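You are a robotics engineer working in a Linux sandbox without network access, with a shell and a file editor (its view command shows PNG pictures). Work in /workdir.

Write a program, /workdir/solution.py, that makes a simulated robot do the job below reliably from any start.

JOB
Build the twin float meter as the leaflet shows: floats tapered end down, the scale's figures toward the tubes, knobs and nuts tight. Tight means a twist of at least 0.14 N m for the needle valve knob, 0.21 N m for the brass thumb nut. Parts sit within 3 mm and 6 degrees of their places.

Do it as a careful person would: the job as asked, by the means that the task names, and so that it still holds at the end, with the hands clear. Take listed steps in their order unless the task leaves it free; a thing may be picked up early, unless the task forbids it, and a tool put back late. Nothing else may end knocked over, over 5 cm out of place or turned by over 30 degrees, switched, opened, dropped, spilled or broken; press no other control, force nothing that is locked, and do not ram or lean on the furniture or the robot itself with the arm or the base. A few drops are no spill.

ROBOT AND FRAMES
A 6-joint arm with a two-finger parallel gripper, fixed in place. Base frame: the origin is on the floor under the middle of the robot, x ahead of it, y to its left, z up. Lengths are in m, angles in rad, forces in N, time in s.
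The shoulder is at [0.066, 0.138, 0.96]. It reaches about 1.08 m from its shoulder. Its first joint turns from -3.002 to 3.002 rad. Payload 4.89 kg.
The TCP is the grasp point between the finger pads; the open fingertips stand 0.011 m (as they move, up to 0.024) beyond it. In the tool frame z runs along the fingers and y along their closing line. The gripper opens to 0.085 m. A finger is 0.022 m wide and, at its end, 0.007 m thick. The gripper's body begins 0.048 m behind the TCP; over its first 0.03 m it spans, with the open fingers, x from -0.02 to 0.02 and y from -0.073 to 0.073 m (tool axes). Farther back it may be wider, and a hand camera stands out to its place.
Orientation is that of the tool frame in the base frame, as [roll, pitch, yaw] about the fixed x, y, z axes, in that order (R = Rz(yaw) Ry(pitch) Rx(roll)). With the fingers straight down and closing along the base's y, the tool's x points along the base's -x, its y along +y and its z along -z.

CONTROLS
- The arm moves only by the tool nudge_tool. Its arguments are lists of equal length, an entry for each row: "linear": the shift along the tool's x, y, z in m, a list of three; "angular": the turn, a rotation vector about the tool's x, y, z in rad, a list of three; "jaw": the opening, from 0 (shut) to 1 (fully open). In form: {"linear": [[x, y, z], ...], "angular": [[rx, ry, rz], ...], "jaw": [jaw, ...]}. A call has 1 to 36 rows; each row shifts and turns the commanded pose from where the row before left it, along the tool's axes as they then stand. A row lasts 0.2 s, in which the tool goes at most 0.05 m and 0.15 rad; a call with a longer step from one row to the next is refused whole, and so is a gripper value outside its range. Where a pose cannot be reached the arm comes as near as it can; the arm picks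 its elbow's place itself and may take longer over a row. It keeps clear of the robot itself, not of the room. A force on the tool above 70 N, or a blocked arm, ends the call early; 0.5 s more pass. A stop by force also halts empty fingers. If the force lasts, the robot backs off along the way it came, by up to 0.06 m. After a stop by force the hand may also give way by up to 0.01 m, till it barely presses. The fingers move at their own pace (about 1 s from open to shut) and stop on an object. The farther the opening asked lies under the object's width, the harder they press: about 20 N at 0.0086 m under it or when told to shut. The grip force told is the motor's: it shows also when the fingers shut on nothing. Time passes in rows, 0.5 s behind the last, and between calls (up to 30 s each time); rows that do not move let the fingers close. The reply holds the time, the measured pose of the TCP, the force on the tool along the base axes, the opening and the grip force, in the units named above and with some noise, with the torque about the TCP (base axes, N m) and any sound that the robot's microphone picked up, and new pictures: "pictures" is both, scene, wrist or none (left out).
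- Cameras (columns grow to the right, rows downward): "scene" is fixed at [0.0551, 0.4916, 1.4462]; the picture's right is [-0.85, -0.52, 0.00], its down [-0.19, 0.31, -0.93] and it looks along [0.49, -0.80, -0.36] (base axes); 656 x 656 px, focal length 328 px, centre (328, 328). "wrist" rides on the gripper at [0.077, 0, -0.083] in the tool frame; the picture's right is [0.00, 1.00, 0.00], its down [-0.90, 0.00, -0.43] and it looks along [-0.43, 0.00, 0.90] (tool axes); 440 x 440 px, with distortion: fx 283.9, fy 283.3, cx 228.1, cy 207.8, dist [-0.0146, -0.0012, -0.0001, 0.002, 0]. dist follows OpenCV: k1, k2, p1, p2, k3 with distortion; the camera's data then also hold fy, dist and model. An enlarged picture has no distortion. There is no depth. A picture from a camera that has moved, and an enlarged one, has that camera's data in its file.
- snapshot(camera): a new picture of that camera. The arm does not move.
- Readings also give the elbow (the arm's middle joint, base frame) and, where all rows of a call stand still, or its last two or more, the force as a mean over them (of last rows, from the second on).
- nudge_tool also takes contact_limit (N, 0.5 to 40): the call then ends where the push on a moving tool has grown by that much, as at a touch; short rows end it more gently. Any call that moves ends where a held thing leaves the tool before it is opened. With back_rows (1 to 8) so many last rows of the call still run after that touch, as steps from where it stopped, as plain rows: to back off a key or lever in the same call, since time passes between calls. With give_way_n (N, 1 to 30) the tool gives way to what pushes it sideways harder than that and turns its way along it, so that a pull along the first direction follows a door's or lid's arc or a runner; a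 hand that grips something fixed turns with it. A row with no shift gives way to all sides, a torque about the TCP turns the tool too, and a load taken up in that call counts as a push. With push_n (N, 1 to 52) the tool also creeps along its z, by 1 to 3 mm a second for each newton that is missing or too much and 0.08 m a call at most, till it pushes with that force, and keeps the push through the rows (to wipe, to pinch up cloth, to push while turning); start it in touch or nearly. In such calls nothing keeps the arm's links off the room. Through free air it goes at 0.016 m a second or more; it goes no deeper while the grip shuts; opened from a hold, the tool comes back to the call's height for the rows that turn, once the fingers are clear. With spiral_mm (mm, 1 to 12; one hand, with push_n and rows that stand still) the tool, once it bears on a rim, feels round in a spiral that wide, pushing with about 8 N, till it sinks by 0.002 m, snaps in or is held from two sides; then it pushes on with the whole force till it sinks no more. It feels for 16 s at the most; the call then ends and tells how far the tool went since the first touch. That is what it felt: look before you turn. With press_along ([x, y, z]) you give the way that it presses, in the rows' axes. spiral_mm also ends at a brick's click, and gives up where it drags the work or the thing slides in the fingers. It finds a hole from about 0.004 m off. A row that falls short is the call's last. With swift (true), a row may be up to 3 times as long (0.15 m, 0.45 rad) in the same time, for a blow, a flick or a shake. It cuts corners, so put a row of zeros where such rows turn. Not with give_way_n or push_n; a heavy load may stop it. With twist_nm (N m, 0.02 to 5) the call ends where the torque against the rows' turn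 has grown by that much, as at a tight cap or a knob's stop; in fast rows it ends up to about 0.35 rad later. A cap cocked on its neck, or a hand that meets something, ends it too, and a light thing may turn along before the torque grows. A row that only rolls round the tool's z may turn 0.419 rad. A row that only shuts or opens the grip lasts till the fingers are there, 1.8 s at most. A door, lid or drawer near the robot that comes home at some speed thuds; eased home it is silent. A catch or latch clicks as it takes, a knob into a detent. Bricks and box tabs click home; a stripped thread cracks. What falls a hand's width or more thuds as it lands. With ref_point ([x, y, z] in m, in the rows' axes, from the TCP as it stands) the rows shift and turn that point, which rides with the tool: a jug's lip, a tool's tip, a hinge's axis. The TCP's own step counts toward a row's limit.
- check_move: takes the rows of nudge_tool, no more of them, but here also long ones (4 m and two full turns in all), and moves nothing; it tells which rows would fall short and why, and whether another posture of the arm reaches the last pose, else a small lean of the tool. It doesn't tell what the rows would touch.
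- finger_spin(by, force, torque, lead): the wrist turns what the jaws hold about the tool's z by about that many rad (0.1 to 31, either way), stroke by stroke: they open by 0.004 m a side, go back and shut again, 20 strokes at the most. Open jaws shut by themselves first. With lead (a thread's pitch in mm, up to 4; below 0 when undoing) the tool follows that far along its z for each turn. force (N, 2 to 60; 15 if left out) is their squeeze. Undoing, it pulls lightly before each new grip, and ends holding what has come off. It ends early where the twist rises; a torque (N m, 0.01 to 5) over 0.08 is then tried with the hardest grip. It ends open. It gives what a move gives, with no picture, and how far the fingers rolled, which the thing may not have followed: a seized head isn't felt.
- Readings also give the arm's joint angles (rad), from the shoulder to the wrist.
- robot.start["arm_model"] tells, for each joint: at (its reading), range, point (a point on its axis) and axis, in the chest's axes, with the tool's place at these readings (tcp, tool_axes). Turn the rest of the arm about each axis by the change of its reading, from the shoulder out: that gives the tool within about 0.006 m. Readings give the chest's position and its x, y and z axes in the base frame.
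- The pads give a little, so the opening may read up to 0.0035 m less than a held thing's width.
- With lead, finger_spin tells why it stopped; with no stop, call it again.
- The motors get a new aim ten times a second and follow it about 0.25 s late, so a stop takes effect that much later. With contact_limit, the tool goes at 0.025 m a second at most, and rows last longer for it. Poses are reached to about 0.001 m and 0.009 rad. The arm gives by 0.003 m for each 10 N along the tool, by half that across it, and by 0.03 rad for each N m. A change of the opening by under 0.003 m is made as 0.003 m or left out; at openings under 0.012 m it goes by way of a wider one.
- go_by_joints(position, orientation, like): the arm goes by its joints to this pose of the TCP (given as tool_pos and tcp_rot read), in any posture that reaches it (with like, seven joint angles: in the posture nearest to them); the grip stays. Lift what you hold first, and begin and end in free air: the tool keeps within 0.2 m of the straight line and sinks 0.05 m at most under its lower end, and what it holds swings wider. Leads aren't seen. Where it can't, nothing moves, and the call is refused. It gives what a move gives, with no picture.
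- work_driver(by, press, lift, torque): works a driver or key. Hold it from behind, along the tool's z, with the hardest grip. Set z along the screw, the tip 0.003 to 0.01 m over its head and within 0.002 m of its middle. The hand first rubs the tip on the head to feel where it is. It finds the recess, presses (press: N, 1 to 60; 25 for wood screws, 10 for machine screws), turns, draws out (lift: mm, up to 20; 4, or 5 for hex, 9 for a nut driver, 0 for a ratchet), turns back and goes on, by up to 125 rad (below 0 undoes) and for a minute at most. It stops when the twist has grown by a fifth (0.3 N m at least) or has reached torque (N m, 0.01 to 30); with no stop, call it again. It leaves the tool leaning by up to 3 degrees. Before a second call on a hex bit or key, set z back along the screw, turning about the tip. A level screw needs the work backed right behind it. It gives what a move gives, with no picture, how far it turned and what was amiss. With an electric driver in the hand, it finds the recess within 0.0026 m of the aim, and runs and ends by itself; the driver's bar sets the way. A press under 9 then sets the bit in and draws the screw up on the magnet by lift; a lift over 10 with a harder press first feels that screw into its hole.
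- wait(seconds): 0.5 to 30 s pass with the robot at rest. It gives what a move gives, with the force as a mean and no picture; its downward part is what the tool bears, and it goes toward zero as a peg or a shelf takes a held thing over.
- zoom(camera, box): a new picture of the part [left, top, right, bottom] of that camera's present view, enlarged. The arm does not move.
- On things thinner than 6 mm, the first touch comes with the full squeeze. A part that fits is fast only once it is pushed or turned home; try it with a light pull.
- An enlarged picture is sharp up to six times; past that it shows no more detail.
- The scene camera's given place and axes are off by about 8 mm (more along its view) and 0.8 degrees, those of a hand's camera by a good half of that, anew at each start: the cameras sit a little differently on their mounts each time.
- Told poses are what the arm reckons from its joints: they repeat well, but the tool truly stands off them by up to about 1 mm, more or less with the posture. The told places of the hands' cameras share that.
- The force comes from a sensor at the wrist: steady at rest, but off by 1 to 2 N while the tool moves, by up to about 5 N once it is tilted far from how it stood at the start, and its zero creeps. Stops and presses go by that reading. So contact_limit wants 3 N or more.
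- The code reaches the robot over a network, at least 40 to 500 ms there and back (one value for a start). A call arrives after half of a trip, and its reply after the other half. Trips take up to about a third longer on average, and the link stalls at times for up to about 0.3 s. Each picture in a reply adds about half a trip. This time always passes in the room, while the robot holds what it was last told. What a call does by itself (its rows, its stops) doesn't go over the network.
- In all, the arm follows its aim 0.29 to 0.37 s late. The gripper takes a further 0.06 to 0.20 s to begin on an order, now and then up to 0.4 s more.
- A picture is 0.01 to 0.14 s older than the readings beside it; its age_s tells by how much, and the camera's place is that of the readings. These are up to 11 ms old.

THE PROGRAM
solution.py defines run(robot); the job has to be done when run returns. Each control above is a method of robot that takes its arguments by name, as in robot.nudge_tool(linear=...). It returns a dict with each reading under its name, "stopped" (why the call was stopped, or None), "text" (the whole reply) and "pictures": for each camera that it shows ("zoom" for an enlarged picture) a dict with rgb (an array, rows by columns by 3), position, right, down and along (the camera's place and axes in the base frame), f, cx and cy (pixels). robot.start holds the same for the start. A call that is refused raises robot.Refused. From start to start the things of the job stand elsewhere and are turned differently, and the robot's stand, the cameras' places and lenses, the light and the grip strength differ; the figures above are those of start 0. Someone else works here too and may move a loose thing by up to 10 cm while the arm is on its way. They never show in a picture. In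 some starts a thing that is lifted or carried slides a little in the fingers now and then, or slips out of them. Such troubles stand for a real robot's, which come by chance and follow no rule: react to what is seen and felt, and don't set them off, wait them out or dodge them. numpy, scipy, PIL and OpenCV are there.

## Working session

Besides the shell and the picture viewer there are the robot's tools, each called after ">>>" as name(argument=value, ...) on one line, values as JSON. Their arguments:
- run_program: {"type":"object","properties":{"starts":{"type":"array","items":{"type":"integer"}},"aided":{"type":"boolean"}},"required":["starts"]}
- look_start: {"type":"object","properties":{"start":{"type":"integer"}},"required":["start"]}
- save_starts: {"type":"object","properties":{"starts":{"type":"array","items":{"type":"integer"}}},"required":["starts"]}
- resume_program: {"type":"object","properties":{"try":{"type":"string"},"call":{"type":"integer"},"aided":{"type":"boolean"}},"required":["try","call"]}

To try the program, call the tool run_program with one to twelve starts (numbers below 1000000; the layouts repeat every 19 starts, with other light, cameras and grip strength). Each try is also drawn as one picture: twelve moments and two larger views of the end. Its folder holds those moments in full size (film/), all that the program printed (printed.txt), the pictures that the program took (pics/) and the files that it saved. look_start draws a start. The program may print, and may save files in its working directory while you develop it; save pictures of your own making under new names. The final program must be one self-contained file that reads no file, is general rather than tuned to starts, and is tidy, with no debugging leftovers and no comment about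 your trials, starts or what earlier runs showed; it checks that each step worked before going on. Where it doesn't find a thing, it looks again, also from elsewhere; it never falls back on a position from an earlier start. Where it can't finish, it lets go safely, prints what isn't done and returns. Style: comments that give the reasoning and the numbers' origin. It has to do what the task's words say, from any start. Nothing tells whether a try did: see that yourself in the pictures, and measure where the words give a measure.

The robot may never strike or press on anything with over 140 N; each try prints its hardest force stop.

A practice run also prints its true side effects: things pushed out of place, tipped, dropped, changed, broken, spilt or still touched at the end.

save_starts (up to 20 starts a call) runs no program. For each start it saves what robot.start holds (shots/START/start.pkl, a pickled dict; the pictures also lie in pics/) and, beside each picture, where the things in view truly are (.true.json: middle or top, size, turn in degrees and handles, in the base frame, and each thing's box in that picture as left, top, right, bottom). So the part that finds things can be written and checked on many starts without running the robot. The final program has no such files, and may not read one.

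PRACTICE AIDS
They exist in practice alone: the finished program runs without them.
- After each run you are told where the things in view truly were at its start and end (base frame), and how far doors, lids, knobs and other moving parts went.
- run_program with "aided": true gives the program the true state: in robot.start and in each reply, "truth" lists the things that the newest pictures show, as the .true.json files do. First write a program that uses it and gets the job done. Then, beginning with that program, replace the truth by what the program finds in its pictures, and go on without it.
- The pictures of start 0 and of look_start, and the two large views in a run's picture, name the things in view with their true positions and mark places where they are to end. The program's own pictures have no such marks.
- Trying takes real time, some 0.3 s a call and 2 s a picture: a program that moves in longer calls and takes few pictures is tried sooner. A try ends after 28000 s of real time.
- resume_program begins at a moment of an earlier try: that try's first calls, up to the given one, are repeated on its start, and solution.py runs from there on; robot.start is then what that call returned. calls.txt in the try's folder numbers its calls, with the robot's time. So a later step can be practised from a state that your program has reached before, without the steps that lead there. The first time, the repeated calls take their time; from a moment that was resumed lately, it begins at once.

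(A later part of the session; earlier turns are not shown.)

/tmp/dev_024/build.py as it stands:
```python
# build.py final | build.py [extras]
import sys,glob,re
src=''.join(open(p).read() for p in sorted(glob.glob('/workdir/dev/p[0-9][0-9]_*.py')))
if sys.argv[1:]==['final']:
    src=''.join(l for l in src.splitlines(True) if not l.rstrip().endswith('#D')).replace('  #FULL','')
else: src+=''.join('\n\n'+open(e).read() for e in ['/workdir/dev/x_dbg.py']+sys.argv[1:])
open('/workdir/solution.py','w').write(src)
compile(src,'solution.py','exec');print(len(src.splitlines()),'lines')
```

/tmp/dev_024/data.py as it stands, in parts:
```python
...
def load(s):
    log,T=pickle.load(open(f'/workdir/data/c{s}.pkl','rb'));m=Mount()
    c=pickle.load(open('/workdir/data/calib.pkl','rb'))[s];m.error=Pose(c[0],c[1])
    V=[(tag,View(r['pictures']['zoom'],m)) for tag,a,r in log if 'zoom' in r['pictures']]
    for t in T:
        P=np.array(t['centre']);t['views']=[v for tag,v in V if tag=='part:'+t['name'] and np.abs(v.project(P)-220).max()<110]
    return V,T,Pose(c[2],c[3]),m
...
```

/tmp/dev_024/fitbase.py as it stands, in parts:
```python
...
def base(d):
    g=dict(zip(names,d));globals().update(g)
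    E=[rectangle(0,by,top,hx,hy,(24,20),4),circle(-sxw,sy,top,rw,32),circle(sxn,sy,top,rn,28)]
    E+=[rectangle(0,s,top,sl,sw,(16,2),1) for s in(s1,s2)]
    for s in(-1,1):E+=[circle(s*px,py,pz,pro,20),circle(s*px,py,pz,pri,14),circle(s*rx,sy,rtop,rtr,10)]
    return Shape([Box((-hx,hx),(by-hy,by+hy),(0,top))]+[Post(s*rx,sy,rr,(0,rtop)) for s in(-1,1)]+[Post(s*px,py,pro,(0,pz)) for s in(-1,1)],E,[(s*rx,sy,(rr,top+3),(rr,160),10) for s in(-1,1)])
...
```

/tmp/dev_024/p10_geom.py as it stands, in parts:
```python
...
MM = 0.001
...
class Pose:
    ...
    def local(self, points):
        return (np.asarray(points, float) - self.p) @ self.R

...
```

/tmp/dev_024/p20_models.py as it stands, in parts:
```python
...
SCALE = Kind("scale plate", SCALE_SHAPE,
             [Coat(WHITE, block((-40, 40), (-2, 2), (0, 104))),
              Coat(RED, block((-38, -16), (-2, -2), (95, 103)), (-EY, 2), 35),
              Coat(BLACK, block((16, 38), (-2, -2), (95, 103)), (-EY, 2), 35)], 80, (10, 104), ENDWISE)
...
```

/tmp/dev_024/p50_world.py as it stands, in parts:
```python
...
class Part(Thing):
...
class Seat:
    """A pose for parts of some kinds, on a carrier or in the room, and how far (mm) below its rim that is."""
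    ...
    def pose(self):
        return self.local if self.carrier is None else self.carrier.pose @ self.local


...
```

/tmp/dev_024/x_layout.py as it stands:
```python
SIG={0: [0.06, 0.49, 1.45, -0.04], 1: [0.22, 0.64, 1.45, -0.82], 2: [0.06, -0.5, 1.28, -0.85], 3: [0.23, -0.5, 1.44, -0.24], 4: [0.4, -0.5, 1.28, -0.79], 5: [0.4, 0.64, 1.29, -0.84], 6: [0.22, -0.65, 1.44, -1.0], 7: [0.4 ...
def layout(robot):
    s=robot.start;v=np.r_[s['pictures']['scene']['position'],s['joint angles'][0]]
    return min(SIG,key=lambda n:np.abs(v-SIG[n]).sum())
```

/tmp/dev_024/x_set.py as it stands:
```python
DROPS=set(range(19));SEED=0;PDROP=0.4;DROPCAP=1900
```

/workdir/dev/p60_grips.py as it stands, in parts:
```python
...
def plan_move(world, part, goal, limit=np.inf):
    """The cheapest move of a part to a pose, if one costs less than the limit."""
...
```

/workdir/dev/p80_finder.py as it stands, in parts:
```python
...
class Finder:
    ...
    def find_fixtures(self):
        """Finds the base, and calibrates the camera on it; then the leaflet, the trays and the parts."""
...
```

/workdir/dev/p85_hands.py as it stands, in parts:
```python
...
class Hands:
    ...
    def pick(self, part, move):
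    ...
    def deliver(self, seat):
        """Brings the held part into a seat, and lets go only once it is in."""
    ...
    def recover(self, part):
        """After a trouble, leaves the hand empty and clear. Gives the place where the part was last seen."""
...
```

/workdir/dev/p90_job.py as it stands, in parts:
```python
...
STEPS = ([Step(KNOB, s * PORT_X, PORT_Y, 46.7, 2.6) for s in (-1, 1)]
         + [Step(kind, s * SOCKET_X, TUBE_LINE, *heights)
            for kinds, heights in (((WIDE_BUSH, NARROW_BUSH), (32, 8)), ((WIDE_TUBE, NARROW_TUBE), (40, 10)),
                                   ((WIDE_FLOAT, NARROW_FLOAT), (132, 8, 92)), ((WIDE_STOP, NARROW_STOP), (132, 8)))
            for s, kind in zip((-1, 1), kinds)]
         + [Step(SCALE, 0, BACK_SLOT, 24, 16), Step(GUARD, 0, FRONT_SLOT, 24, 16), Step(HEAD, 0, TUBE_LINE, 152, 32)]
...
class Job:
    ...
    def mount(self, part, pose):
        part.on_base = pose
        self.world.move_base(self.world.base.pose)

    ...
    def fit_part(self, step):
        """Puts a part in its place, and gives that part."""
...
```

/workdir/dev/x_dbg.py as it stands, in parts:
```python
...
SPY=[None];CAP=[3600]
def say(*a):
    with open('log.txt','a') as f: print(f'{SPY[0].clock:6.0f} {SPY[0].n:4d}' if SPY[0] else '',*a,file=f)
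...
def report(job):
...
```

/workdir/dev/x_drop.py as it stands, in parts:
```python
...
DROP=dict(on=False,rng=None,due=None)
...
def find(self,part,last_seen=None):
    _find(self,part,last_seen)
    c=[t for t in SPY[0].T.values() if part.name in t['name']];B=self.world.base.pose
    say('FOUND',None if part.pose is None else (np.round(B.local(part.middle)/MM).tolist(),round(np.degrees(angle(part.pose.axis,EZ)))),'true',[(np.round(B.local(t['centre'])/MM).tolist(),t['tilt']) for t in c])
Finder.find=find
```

```bash
cd /workdir; sed -n 1,70p dev/x_dbg.py | cut -c1-220; python3 -c "
import json;j=json.load(open('shots/0/pics/000_scene.true.json'));print(j if isinstance(j,dict) else [t for t in j if 'scale' in t['name']])" | cut -c1-900
```

```text
import pickle, traceback, time
SPY=[None];CAP=[3600]
def say(*a):
    with open('log.txt','a') as f: print(f'{SPY[0].clock:6.0f} {SPY[0].n:4d}' if SPY[0] else '',*a,file=f)
def mm(v): return np.round(np.asarray(v)/MM,1).tolist()
def heard(arm): return [l for l in arm.reply['text'].split('\n') if 'heard' in l]
def show(f,bench): return f"{f.kind.name} q{f.quality:.2f} c{f.cover:.2f} s{f.spill:.2f} e{f.support:.2f} n{f.points} at {np.round(bench.local(f.middle)/MM).tolist()} tilt {np.degrees(angle(f.pose.axis,EZ)):.0f}"
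def _pk(x): return ('pose',x.p,x.R) if isinstance(x,Pose) else x
def keep(tag,world,views=(),**k):
    d=dict(tag=tag,n=SPY[0].n,tool=_pk(world.arm.pose),gap=world.arm.gap,held=world.held and world.held.name,in_hand=_pk(world.in_hand),
      things=[(t.name,'tube' if t.shape is TUBE_TRAY else '',_pk(t.pose),getattr(t,'on_base',None) is not None) for t in [world.base]+world.things+world.parts if t.pose is not None],
      views=[(v.number,_pk(v.told),v.f,v.centre,_pk(v.tool),v.gap) for v in views],mount=views and (_pk(views[0].mount.error),views[0].mount.gain),**{a:_pk(b) for a,b in k.items()})
    with open('events.pkl','ab') as f: pickle.dump(d,f)
class Spy:
    def __init__(s,robot):
        s.r=robot;s.start=robot.start;s.Refused=robot.Refused;s.T={};s.upd(robot.start);s.n=0;s.clock=0;SPY[0]=s
    def upd(s,r):
        for t in r.get('truth',[]) or []:
            for k in list(s.T):
                if k[0]==t['name'] and (np.linalg.norm(np.subtract(k[1],t['centre']))<0.02 or not any(w in k[0] for w in('knob','nut'))): del s.T[k]
            s.T[(t['name'],tuple(t['centre']))]=t
        s.last=r.get('truth') or []
    def __getattr__(s,n):
        def call(**k):
            if s.clock>CAP[0]: raise RuntimeError('time cap')
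            r=getattr(s.r,n)(**k);s.n+=1;s.clock=r.get('clock') or s.clock
            if 'truth' in r: s.upd(r)
            h=[l for l in r['text'].split('\n') if 'heard' in l]
            if h: say('HEARD',h)
            if r.get('stopped') and 'contact_limit' not in k and 'twist_nm' not in k: say('STOPPED',r['stopped'])
            return r
        return call
_zoom=Eyes.zoom
def zoom(self,target,span):
    v=_zoom(self,target,span);v.number=SPY[0].n;v.tool=self.arm.pose;v.gap=self.arm.gap;return v
Eyes.zoom=zoom
_sort=Finder.sort_out
def sort_out(self,views):
    keep('survey',self.world,views=views,bench=self.bench,outline=self.outline);_sort(self,views)
Finder.sort_out=sort_out
def report(job):
    T=list(SPY[0].T.values())
    for p in [job.world.base]+job.world.things+job.world.parts:
        if p.pose is None: say('MISSING',p.name);continue
        c=[t for t in T if p.name in t['name']]
        if c:
            t=min(c,key=lambda t:np.linalg.norm(t['centre']-p.middle));e=(p.middle-t['centre'])[:2 if not isinstance(p,Part) else 3]
            tl=np.degrees(angle(p.pose.axis,EZ))
            say('found',p.name,mm(e),round(tl),t['tilt'],'WRONG' if np.linalg.norm(e)>0.003 or abs(tl-t['tilt'])>9 else '')
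def nut_truth(job):
    if not SPY[0].T: return
    job.finder.eyes.zoom(job.world.base.pose((0,0,0.15)),0.3)
    say('truth',[(t['name'].split()[-1],round(mm(job.world.base.pose.local(t['centre']))[0]),t['foot_top_z'],t['tilt'],t['yaw']) for t in SPY[0].last if any(w in t['name'] for w in('nut','head','stop'))])
def finale(job):
    w=job.world;say('DONE',len(job.fitted),'cpu',round(time.process_time()))
    if w.base.pose is not None and w.held is None:
        try:
            for az in (0.5,-0.5): v=job.finder.eyes.look(w.base.pose([0,0,0.1]),0.25,job.finder.front+az,0.9,0.4);keep('final',w,views=[v])
        except Trouble as e: say(e)
        for t in SPY[0].last: say('end',t['name'],mm(w.base.pose.local(t['centre'])),t['foot_top_z'],t['tilt'])
_run=run
def run(robot):
    try: _run(robot)
    except Exception: say(traceback.format_exc());print(traceback.format_exc()[-600:])
{'time_s': 0.0, 'things': [{'name': 'wide tube bush', 'centre': [0.824, -0.324, 0.753], 'size': [0.033, 0.033, 0.018], 'yaw': -43.0, 'tilt': 0, 'foot_top_z': [0.744, 0.762], 'box': [273, 391, 282, 399]}, {'name': 'wide sight tube', 'centre': [0.701, -0.156, 0.794], 'size': [0.026, 0.026, 0.1], 'yaw': 0.0, 'tilt': 0, 'foot_top_z': [0.744, 0.844], 'box': [266, 405, 276, 434]}, {'name': 'wide float', 'centre': [0.672, -0.248, 0.755], 'size': [0.018, 0.018, 0.023], 'yaw': 132.0, 'tilt': 0, 'foot_top_z': [0.744, 0.767], 'box': [294, 413, 299, 421]}, {'name': 'wide float stop', 'centre': [0.75, -0.393, 0.754], 'size': [0.029, 0.029, 0.02], 'yaw': -154.0, 'tilt': 0, 'foot_top_z': [0.744, 0.764], 'box': [299, 388, 307, 395]}, {'name': 'narrow tube bush', 'centre': [0.682, -0.331, 0.753], 'size': [0.027, 0.027, 0.018], 'yaw': -125.0, 'tilt': 0, 'foot_top_z': [0.744, 0.762], 'box': [304, 401, 312,
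```

```bash
cd /workdir; cat > dev/x_plates.py <<'E'
# stress: plates only, dropped again and again, among phantom tubes
def truth_of(name,B): return [(np.round(B.local(t['centre'])/MM).tolist(),t['tilt'],round((t['yaw']-np.degrees(B.yaw)+180)%360-180)) for t in SPY[0].T.values() if name in t['name']]
def jobrun(self):
    n=layout(self.world.robot);say('layout',n)
    w,h,f=self.world,self.hands,self.finder
    rng=np.random.default_rng(int(w.robot.start['pictures']['wrist']['rgb'].sum())+SEED)
    CAP[0]=DROPCAP;f.find_fixtures();report(self)
    for s in STEPS[:10]:
        p=Part(s.kind);w.parts.append(p);self.mount(p,s.end)
    for step,until in zip(STEPS[10:12],(0.66,0.9)):
        p=[p for p in w.parts if p.kind is step.kind][0]
        for cycle in range(9):
            say('=====',step.kind.name,cycle)
            try:
                if p.on_base is not None:
                    p.on_base=None;DROP['due']=None;home=Seat([p.kind],w.holders[2 if p.kind is SCALE else 3].local,w.holders[2].carrier,16)
                    try:
                        h.pick(p,plan_move(w,p,home.pose));h.deliver(home);last=p.middle
                    except Trouble as e: say('TROUBLE',e);last=h.recover(p)
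                    w.attitude,p.pose=p.pose.R,None;f.find(p,last)
                DROP['due']=int(rng.integers(2,22))
                self.fit_part(step);say('FITTED',truth_of(p.name,w.base.pose))
            except Trouble as e:
                say('FAILED',step.kind.name,e);DROP['due']=None
                if p.pose is None: w.parts.remove(p)
                break
            if SPY[0].clock>DROPCAP*until: break
Job.run=jobrun
E
sed -i "s/,t\['tilt'\]) for t in c\])/,t['tilt'],round((t['yaw']-np.degrees(B.yaw)+180)%360-180)) for t in c])/" dev/x_drop.py; tail -3 dev/x_drop.py | cut -c1-330
echo 'DROPS=set(range(19));SEED=0;PDROP=0.4;DROPCAP=2100' > dev/x_set.py
python3 dev/build.py final; python3 dev/lint.py v; python3 dev/build.py dev/x_layout.py dev/x_set.py dev/x_drop.py dev/x_plates.py
```

```text
    c=[t for t in SPY[0].T.values() if part.name in t['name']];B=self.world.base.pose
    say('FOUND',None if part.pose is None else (np.round(B.local(part.middle)/MM).tolist(),round(np.degrees(angle(part.pose.axis,EZ)))),'true',[(np.round(B.local(t['centre'])/MM).tolist(),t['tilt'],round((t['yaw']-np.degrees(B.yaw)+180)%360-180)) for t in c])
Finder.find=find
2714 lines
undefined []
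unused ['_']
unused attrs []
0 long lines
2908 lines
```

>>> run_program(starts=[204,213,222,226,208,216], aided=true)

```text
start 204: the program ran to its end; ended at 2101 s after 1198 calls; force stops 0; side effects: fm guard is still touched; picture: runs/025_start204/film.png
truly, at the start (base frame, m): wide tube bush middle [0.812, -0.118, 0.753], turned -102.0 degrees; wide sight tube middle [0.805, -0.2, 0.794], turned -12.0 degrees; wide float middle [0.864, -0.1, 0.755], turned -45.0 degrees; wide float stop middle [0.863, -0.267, 0.754], turned 156.0 degrees; narrow tube bush middle [0.991, -0.115, 0.753], turned -107.0 degrees; narrow sight tube middle [0.875, -0.207, 0.794], turned -132.0 degrees; narrow float middle [0.751, -0.155, 0.755], turned -13.0 degrees; narrow float stop middle [0.714, -0.012, 0.75], turned 70.0 degrees; scale plate middle [0.527, -0.578, 0.796], turned -140.0 degrees; splash guard middle [0.491, -0.536, 0.796], turned -140.0 degrees; head block middle [0.47, -0.454, 0.752], turned -141.0 degrees; needle valve knob middle [0.489, -0.323, 0.755], turned -31.0 degrees; brass thumb nut middle [0.404, -0.394, 0.752], turned 137.0 degrees; needle valve knob middle [0.396, -0.552, 0.759], turned 141.0 degrees; brass thumb nut middle [0.468, -0.63, 0.751], turned -147.0 degrees; frame parts tray middle [0.46, -0.499, 0.75], turned -140.0 degrees
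truly, at the end (base frame, m): wide tube bush middle [0.812, -0.118, 0.753], turned -102.0 degrees; wide sight tube middle [0.805, -0.2, 0.794], turned -12.0 degrees; wide float middle [0.864, -0.1, 0.755], turned -45.0 degrees; wide float stop middle [0.863, -0.267, 0.754], turned 156.0 degrees; narrow tube bush middle [0.991, -0.115, 0.753], turned -107.0 degrees; narrow sight tube middle [0.875, -0.207, 0.794], turned -132.0 degrees; narrow float middle [0.751, -0.155, 0.755], turned -13.0 degrees; narrow float stop middle [0.714, -0.012, 0.75], turned 70.0 degrees; scale plate middle [0.655, -0.323, 0.816], turned 45.0 degrees; splash guard middle [0.541, -0.237, 0.818], turned -140.0 degrees; head block middle [0.466, -0.456, 0.752], turned -141.0 degrees; needle valve knob middle [0.47, -0.31, 0.749], turned -80.0 degrees; brass thumb nut middle [0.402, -0.394, 0.752], turned 138.0 degrees; needle valve knob middle [0.394, -0.552, 0.759], turned 141.0 degrees; brass thumb nut middle [0.466, -0.63, 0.751], turned -148.0 degrees; float meter base middle [0.668, -0.336, 0.832], turned -135.0 degrees
scale plate: dropped on purpose
splash guard: dropped on purpose
splash guard: the arm was stopped on its way: stopped in row 2: the force on the tool changed by as much as was asked; the commanded pose now lies on the row's line, as far along as the tool got
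splash guard: it doesn't go into its place
splash guard: the arm was stopped on its way: stopped in row 2: the force on the tool changed by as much as was asked; the commanded pose now lies on the row's line, as far along as the tool got
     ~~~~~~~~~~~~~~~~~^^
  File "solution.py", line 2256, in look_in_hand
    view = self.eyes.zoom(was(shape.middle), shape.size + 0.012)
  File "solution.py", line 2797, in zoom
    v=_zoom(self,target,span);v.number=SPY[0].n;v.tool=self.arm.pose;v.gap=self.arm.gap;return v
  File "solution.py", line 1676, in zoom
    reply = self.world.robot.zoom(camera="wrist", box=[column - half, row - half, column + half, row + half])
  File "solution.py", line 2787, in call
    if s.clock>CAP[0]: raise RuntimeError('time cap')
                       ^^^^^^^^^^^^^^^^^^^^^^^^^^^^^^
RuntimeError: time cap

start 213: the program ran to its end; ended at 1780 s after 798 calls; force stops 0; side effects: none; picture: runs/025_start213/film.png
truly, at the start (base frame, m): wide tube bush middle [0.848, -0.231, 0.753], turned 89.0 degrees; wide sight tube middle [0.742, -0.119, 0.79], turned -20.0 degrees; wide float middle [0.808, -0.18, 0.755], turned 117.0 degrees; wide float stop middle [0.853, -0.009, 0.75], turned -44.0 degrees; narrow tube bush middle [0.919, -0.211, 0.753], turned 101.0 degrees; narrow sight tube middle [0.913, -0.274, 0.794], turned -135.0 degrees; narrow float stop middle [0.84, -0.362, 0.751], turned 139.0 degrees; scale plate middle [0.554, -0.613, 0.796], turned -143.0 degrees; splash guard middle [0.52, -0.569, 0.796], turned -143.0 degrees; head block middle [0.476, -0.555, 0.752], turned -147.0 degrees; needle valve knob middle [0.435, -0.502, 0.759], turned -116.0 degrees; brass thumb nut middle [0.623, -0.538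, 0.751], turned 78.0 degrees; needle valve knob middle [0.496, -0.698, 0.755], turned 5.0 degrees; brass thumb nut middle [0.549, -0.479, 0.751], turned -43.0 degrees; tube parts tray middle [0.882, -0.186, 0.748], turned -135.0 degrees
truly, at the end (base frame, m): wide tube bush middle [0.848, -0.231, 0.753], turned 89.0 degrees; wide sight tube middle [0.742, -0.119, 0.79], turned -20.0 degrees; wide float middle [0.808, -0.18, 0.755], turned 117.0 degrees; wide float stop middle [0.853, -0.009, 0.75], turned -44.0 degrees; narrow tube bush middle [0.919, -0.211, 0.753], turned 101.0 degrees; narrow sight tube middle [0.913, -0.274, 0.794], turned -135.0 degrees; narrow float middle [0.964, -0.272, 0.755], turned 22.0 degrees; narrow float stop middle [0.84, -0.362, 0.751], turned 139.0 degrees; scale plate middle [0.726, -0.394, 0.816], turned -135.0 degrees; splash guard middle [0.552, -0.61, 0.796], turned 37.0 degrees; head block middle [0.476, -0.554, 0.752], turned -147.0 degrees; needle valve knob middle [0.434, -0.501, 0.759], turned -116.0 degrees; brass thumb nut middle [0.622, -0.538, 0.751], turned 78.0 degrees; needle valve knob middle [0.496, -0.698, 0.755], turned 5.0 degrees; brass thumb nut middle [0.548, -0.478, 0.751], turned -42.0 degrees; float meter base middle [0.739, -0.407, 0.832], turned -135.0 degrees
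scale plate: dropped on purpose
splash guard: dropped on purpose
splash guard: the arm was stopped on its way: stopped in row 13: the held thing left the tool; the commanded pose is now the measured one
splash guard: the arm was stopped on its way: stopped in row 2: the force on the tool changed by as much as was asked; the commanded pose now lies on the row's line, as far along as the tool got
splash guard: the arm was stopped on its way: stopped in row 2: the force on the tool changed by as much as was asked; the commanded pose now lies on the row's line, as far along as the tool got
splash guard: the arm was stopped on its way: stopped in row 2: the force on the tool changed by as much as was asked; the commanded pose now lies on the row's line, as far along as the tool got
splash guard: the arm was stopped on its way: stopped in row 2: the force on the tool changed by as much as was asked; the commanded pose now lies on the row's line, as far along as the tool got
splash guard: the arm was stopped on its way: stopped in row 10: the held thing left the tool; the commanded pose is now the measured one
splash guard: the arm was stopped on its way: stopped in row 2: the force on the tool changed by as much as was asked; the commanded pose now lies on the row's line, as far along as the tool got
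splash guard: the arm was stopped on its way: stopped in row 2: the force on the tool changed by as much as was asked; the commanded pose now lies on the row's line, as far along as the tool got
splash guard: the arm was stopped on its way: stopped in row 2: the force on the tool changed by as much as was asked; the commanded pose now lies on the row's line, as far along as the tool got
splash guard: the arm was stopped on its way: stopped in row 2: the force on the tool changed by as much as was asked; the commanded pose now lies on the row's line, as far along as the tool got
The meter is built.

start 222: the program ran to its end; ended at 2027 s after 806 calls; force stops 0; side effects: none; picture: runs/025_start222/film.png
truly, at the start (base frame, m): wide tube bush middle [0.749, -0.281, 0.753], turned 145.0 degrees; wide sight tube middle [0.797, -0.187, 0.794], turned 0.0 degrees; wide float middle [0.867, -0.156, 0.755], turned -4.0 degrees; wide float stop middle [0.741, -0.375, 0.754], turned 110.0 degrees; narrow tube bush middle [0.95, -0.209, 0.749], turned 42.0 degrees; narrow sight tube middle [0.788, -0.314, 0.794], turned -147.0 degrees; narrow float middle [0.835, -0.112, 0.755], turned -155.0 degrees; narrow float stop middle [0.652, -0.222, 0.754], turned 137.0 degrees; scale plate middle [0.496, -0.688, 0.796], turned -135.0 degrees; splash guard middle [0.456, -0.649, 0.796], turned -135.0 degrees; head block middle [0.436, -0.586, 0.752], turned -160.0 degrees; needle valve knob middle [0.216, -0.58, 0.755], turned -22.0 degrees; needle valve knob middle [0.357, -0.486, 0.755], turned -52.0 degrees; float meter base middle [0.633, -0.442, 0.832], turned -135.0 degrees; tube parts tray middle [0.776, -0.221, 0.748], turned -147.0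 degrees
truly, at the end (base frame, m): wide tube bush middle [0.749, -0.281, 0.753], turned 145.0 degrees; wide sight tube middle [0.797, -0.187, 0.794], turned 0.0 degrees; wide float middle [0.867, -0.156, 0.755], turned -4.0 degrees; wide float stop middle [0.741, -0.375, 0.754], turned 110.0 degrees; narrow tube bush middle [0.95, -0.209, 0.749], turned 42.0 degrees; narrow sight tube middle [0.788, -0.314, 0.794], turned -147.0 degrees; narrow float stop middle [0.652, -0.222, 0.754], turned 137.0 degrees; scale plate middle [0.513, -0.479, 0.758], turned -159.0 degrees; splash guard middle [0.502, -0.433, 0.752], turned -41.0 degrees; head block middle [0.436, -0.586, 0.752], turned -160.0 degrees; needle valve knob middle [0.216, -0.58, 0.755], turned -22.0 degrees; brass thumb nut middle [0.433, -0.759, 0.751], turned 23.0 degrees; needle valve knob middle [0.335, -0.437, 0.749], turned 10.0 degrees; brass thumb nut middle [0.557, -0.615, 0.751], turned 113.0 degrees; float meter base middle [0.633, -0.442, 0.832], turned -135.0 degrees; tube parts tray middle [0.776, -0.221, 0.748], turned -147.0 degrees
scale plate: dropped on purpose
scale plate: it isn't where it was seen
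splash guard: dropped on purpose
splash guard: the arm was stopped on its way: stopped in row 7: the held thing left the tool; the commanded pose is now the measured one
splash guard: dropped on purpose
splash guard: dropped on purpose
splash guard: dropped on purpose
splash guard: the fingers met something on the way down
splash guard: the fingers met something on the way down
splash guard: the fingers met something on the way down
splash guard: the fingers shut to 0 mm
splash guard: the fingers met something on the way down
splash guard: the fingers met something on the way down
splash guard: the fingers met something on the way down
splash guard: the fingers met something on the way down
splash guard: the fingers met something on the way down
splash guard: the fingers shut to 0 mm
splash guard: the fingers met something on the way down
The meter is built.

start 226: the program ran to its end; ended at 2101 s after 948 calls; force stops 0; side effects: fm guard is still touched; picture: runs/025_start226/film.png
truly, at the start (base frame, m): wide tube bush middle [0.83, 0.013, 0.753], turned -43.0 degrees; wide sight tube middle [0.861, -0.124, 0.794], turned 56.0 degrees; wide float middle [0.607, -0.044, 0.751], turned 6.0 degrees; wide float stop middle [0.931, -0.044, 0.751], turned 40.0 degrees; narrow tube bush middle [0.831, -0.227, 0.749], turned -62.0 degrees; narrow sight tube middle [0.807, -0.168, 0.794], turned -135.0 degrees; narrow float middle [0.817, -0.117, 0.755], turned -147.0 degrees; scale plate middle [0.498, -0.548, 0.796], turned -138.0 degrees; splash guard middle [0.461, -0.506, 0.796], turned -138.0 degrees; head block middle [0.422, -0.435, 0.752], turned -132.0 degrees; needle valve knob middle [0.313, -0.337, 0.755], turned 154.0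 degrees; brass thumb nut middle [0.368, -0.562, 0.751], turned -111.0 degrees; needle valve knob middle [0.412, -0.258, 0.755], turned -9.0 degrees; brass thumb nut middle [0.216, -0.445, 0.748], turned -126.0 degrees
truly, at the end (base frame, m): wide tube bush middle [0.83, 0.013, 0.753], turned -43.0 degrees; wide sight tube middle [0.861, -0.124, 0.794], turned 56.0 degrees; wide float middle [0.607, -0.044, 0.751], turned 6.0 degrees; wide float stop middle [0.931, -0.044, 0.751], turned 40.0 degrees; narrow tube bush middle [0.831, -0.227, 0.749], turned -62.0 degrees; narrow sight tube middle [0.807, -0.168, 0.794], turned -135.0 degrees; scale plate middle [0.62, -0.288, 0.816], turned -135.0 degrees; splash guard middle [0.497, -0.546, 0.796], turned -138.0 degrees; brass thumb nut middle [0.367, -0.561, 0.751], turned -111.0 degrees; brass thumb nut middle [0.216, -0.445, 0.748], turned -126.0 degrees; frame parts tray middle [0.428, -0.469, 0.75], turned -138.0 degrees; float meter base middle [0.633, -0.301, 0.832], turned -135.0 degrees; float meter leaflet middle [0.848, -0.425, 0.873], turned -132.0 degrees
scale plate: dropped on purpose
scale plate: dropped on purpose
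scale plate: dropped on purpose
scale plate: dropped on purpose
splash guard: dropped on purpose
splash guard: the arm was stopped on its way: stopped in row 2: the force on the tool changed by as much as was asked; the commanded pose now lies on the row's line, as far along as the tool got
splash guard: the arm was stopped on its way: stopped in row 2: the force on the tool changed by as much as was asked; the commanded pose now lies on the row's line, as far along as the tool got
splash guard: the arm was stopped on its way: stopped in row 2: the force on the tool changed by as much as was asked; the commanded pose now lies on the row's line, as far along as the tool got
splash guard: the arm was stopped on its way: stopped in row 2: the force on the tool changed by as much as was asked; the commanded pose now lies on the row's line, as far along as the tool got
splash guard: the arm was stopped on its way: stopped in row 2: the force on the tool changed by as much as was asked; the commanded pose now lies on the row's line, as far along as the tool got
splash guard: the arm was stopped on its way: stopped in row 2: the force on the tool changed by as much as was asked; the commanded pose now lies on the row's line, as far along as the tool got
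splash guard: the arm was stopped on its way: stopped in row 2: the force on the tool changed by as much as was asked; the commanded pose now lies on the row's line, as far along as the tool got
^^^^^^^^^^^^^^^^^^^^^^^^^^
  File "solution.py", line 877, in send
    self.note(self.robot.nudge_tool(linear=shifts.tolist(), angular=spins.tolist(),
              ~~~~~~~~~~~~~~~~~~~~~^^^^^^^^^^^^^^^^^^^^^^^^^^^^^^^^^^^^^^^^^^^^^^^^
                                    jaw=np.clip(openings / FULL_GAP, 0, 1).tolist(), **options))
                                    ^^^^^^^^^^^^^^^^^^^^^^^^^^^^^^^^^^^^^^^^^^^^^^^^^^^^^^^^^^^
  File "solution.py", line 2787, in call
    if s.clock>CAP[0]: raise RuntimeError('time cap')
                       ^^^^^^^^^^^^^^^^^^^^^^^^^^^^^^
RuntimeError: time cap

start 208: the program ran to its end; ended at 2070 s after 967 calls; force stops 0; side effects: none; picture: runs/025_start208/film.png
truly, at the start (base frame, m): wide tube bush middle [0.685, -0.358, 0.753], turned 140.0 degrees; wide sight tube middle [0.768, -0.306, 0.794], turned 25.0 degrees; wide float middle [0.631, -0.24, 0.755], turned -168.0 degrees; wide float stop middle [0.674, -0.051, 0.75], turned 90.0 degrees; narrow tube bush middle [0.753, -0.164, 0.753], turned 154.0 degrees; narrow sight tube middle [0.735, -0.342, 0.794], turned -140.0 degrees; narrow float middle [0.55, -0.182, 0.751], turned 158.0 degrees; narrow float stop middle [0.691, -0.172, 0.754], turned 41.0 degrees; scale plate middle [0.415, -0.658, 0.796], turned -135.0 degrees; splash guard middle [0.375, -0.619, 0.796], turned -135.0 degrees; head block middle [0.329, -0.572, 0.752], turned -135.0 degrees; needle valve knob middle [0.249, -0.509, 0.759], turned -153.0 degrees; brass thumb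 nut middle [0.193, -0.578, 0.751], turned -4.0 degrees; needle valve knob middle [0.3, -0.421, 0.755], turned -71.0 degrees; brass thumb nut middle [0.455, -0.545, 0.751], turned -92.0 degrees; float meter base middle [0.562, -0.442, 0.832], turned -135.0 degrees
truly, at the end (base frame, m): wide tube bush middle [0.685, -0.358, 0.753], turned 140.0 degrees; wide sight tube middle [0.768, -0.306, 0.794], turned 25.0 degrees; wide float middle [0.631, -0.24, 0.755], turned -168.0 degrees; wide float stop middle [0.674, -0.051, 0.75], turned 90.0 degrees; narrow tube bush middle [0.753, -0.164, 0.753], turned 154.0 degrees; narrow sight tube middle [0.735, -0.342, 0.794], turned -140.0 degrees; narrow float middle [0.55, -0.182, 0.751], turned 158.0 degrees; narrow float stop middle [0.691, -0.172, 0.754], turned 41.0 degrees; scale plate middle [0.364, -0.45, 0.754], turned -130.0 degrees; splash guard middle [0.549, -0.429, 0.816], turned 45.0 degrees; head block middle [0.328, -0.572, 0.752], turned -135.0 degrees; needle valve knob middle [0.248, -0.509, 0.759], turned -153.0 degrees; brass thumb nut middle [0.192, -0.577, 0.751], turned -4.0 degrees; needle valve knob middle [0.3, -0.421, 0.755], turned -71.0 degrees; brass thumb nut middle [0.454, -0.545, 0.751], turned -91.0 degrees; tube parts tray middle [0.711, -0.252, 0.748], turned -140.0 degrees
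scale plate: dropped on purpose
scale plate: dropped on purpose
splash guard: dropped on purpose
splash guard: the arm was stopped on its way: stopped in row 7: the held thing left the tool; the commanded pose is now the measured one
splash guard: dropped on purpose
splash guard: dropped on purpose
splash guard: dropped on purpose
splash guard: dropped on purpose
The meter is built.

start 216: the program ran to its end; ended at 2101 s after 1051 calls; force stops 0; side effects: fm guard is still touched; picture: runs/025_start216/film.png
truly, at the start (base frame, m): wide tube bush middle [0.754, -0.254, 0.753], turned 112.0 degrees; wide sight tube middle [0.632, -0.134, 0.794], turned -171.0 degrees; wide float middle [0.741, -0.188, 0.755], turned -160.0 degrees; wide float stop middle [0.527, -0.246, 0.75], turned -62.0 degrees; narrow tube bush middle [0.768, -0.133, 0.753], turned 71.0 degrees; narrow sight tube middle [0.736, -0.309, 0.794], turned -135.0 degrees; narrow float middle [0.744, -0.065, 0.751], turned 133.0 degrees; narrow float stop middle [0.688, -0.227, 0.754], turned 37.0 degrees; scale plate middle [0.421, -0.657, 0.796], turned -136.0 degrees; splash guard middle [0.383, -0.617, 0.796], turned -136.0 degrees; head block middle [0.281, -0.597, 0.752], turned -63.0 degrees; needle valve knob middle [0.41, -0.446, 0.749], turned 61.0 degrees; brass thumb nut middle [0.28, -0.454, 0.75], turned 142.0 degrees; needle valve knob middle [0.458, -0.529, 0.759], turned 51.0 degrees; brass thumb nut middle [0.483, -0.616, 0.752], turned 73.0 degrees; tube parts tray middle [0.705, -0.221, 0.748], turned -135.0 degrees
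truly, at the end (base frame, m): wide tube bush middle [0.754, -0.254, 0.753], turned 112.0 degrees; wide float middle [0.741, -0.188, 0.755], turned -160.0 degrees; wide float stop middle [0.527, -0.246, 0.75], turned -62.0 degrees; narrow tube bush middle [0.768, -0.133, 0.753], turned 71.0 degrees; narrow sight tube middle [0.736, -0.309, 0.794], turned -135.0 degrees; narrow float stop middle [0.688, -0.227, 0.754], turned 37.0 degrees; scale plate middle [0.549, -0.429, 0.816], turned 45.0 degrees; splash guard middle [0.447, -0.328, 0.817], turned -137.0 degrees; head block middle [0.28, -0.597, 0.752], turned -63.0 degrees; needle valve knob middle [0.41, -0.446, 0.749], turned 61.0 degrees; brass thumb nut middle [0.28, -0.454, 0.75], turned 144.0 degrees; needle valve knob middle [0.457, -0.529, 0.759], turned 51.0 degrees; brass thumb nut middle [0.482, -0.616, 0.752], turned 73.0 degrees; float meter base middle [0.562, -0.442, 0.832], turned -135.0 degrees; frame parts tray middle [0.349, -0.582, 0.75], turned -137.0 degrees; tube parts tray middle [0.705, -0.221, 0.748], turned -135.0 degrees
scale plate: dropped on purpose
scale plate: dropped on purpose
splash guard: dropped on purpose
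splash guard: the arm was stopped on its way: stopped in row 2: the force on the tool changed by as much as was asked; the commanded pose now lies on the row's line, as far along as the tool got
splash guard: the arm was stopped on its way: stopped in row 2: the force on the tool changed by as much as was asked; the commanded pose now lies on the row's line, as far along as the tool got
splash guard: the arm was stopped on its way: stopped in row 2: the force on the tool changed by as much as was asked; the commanded pose now lies on the row's line, as far along as the tool got
splash guard: the arm was stopped on its way: stopped in row 2: the force on the tool changed by as much as was asked; the commanded pose now lies on the row's line, as far along as the tool got
splash guard: the arm was stopped on its way: stopped in row 2: the force on the tool changed by as much as was asked; the commanded pose now lies on the row's line, as far along as the tool got
     ~~~~~~~~~~~~~~~~~^^
  File "solution.py", line 2256, in look_in_hand
    view = self.eyes.zoom(was(shape.middle), shape.size + 0.012)
  File "solution.py", line 2797, in zoom
    v=_zoom(self,target,span);v.number=SPY[0].n;v.tool=self.arm.pose;v.gap=self.arm.gap;return v
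  File "solution.py", line 1676, in zoom
    reply = self.world.robot.zoom(camera="wrist", box=[column - half, row - half, column + half, row + half])
  File "solution.py", line 2787, in call
    if s.clock>CAP[0]: raise RuntimeError('time cap')
                       ^^^^^^^^^^^^^^^^^^^^^^^^^^^^^^
RuntimeError: time cap
```

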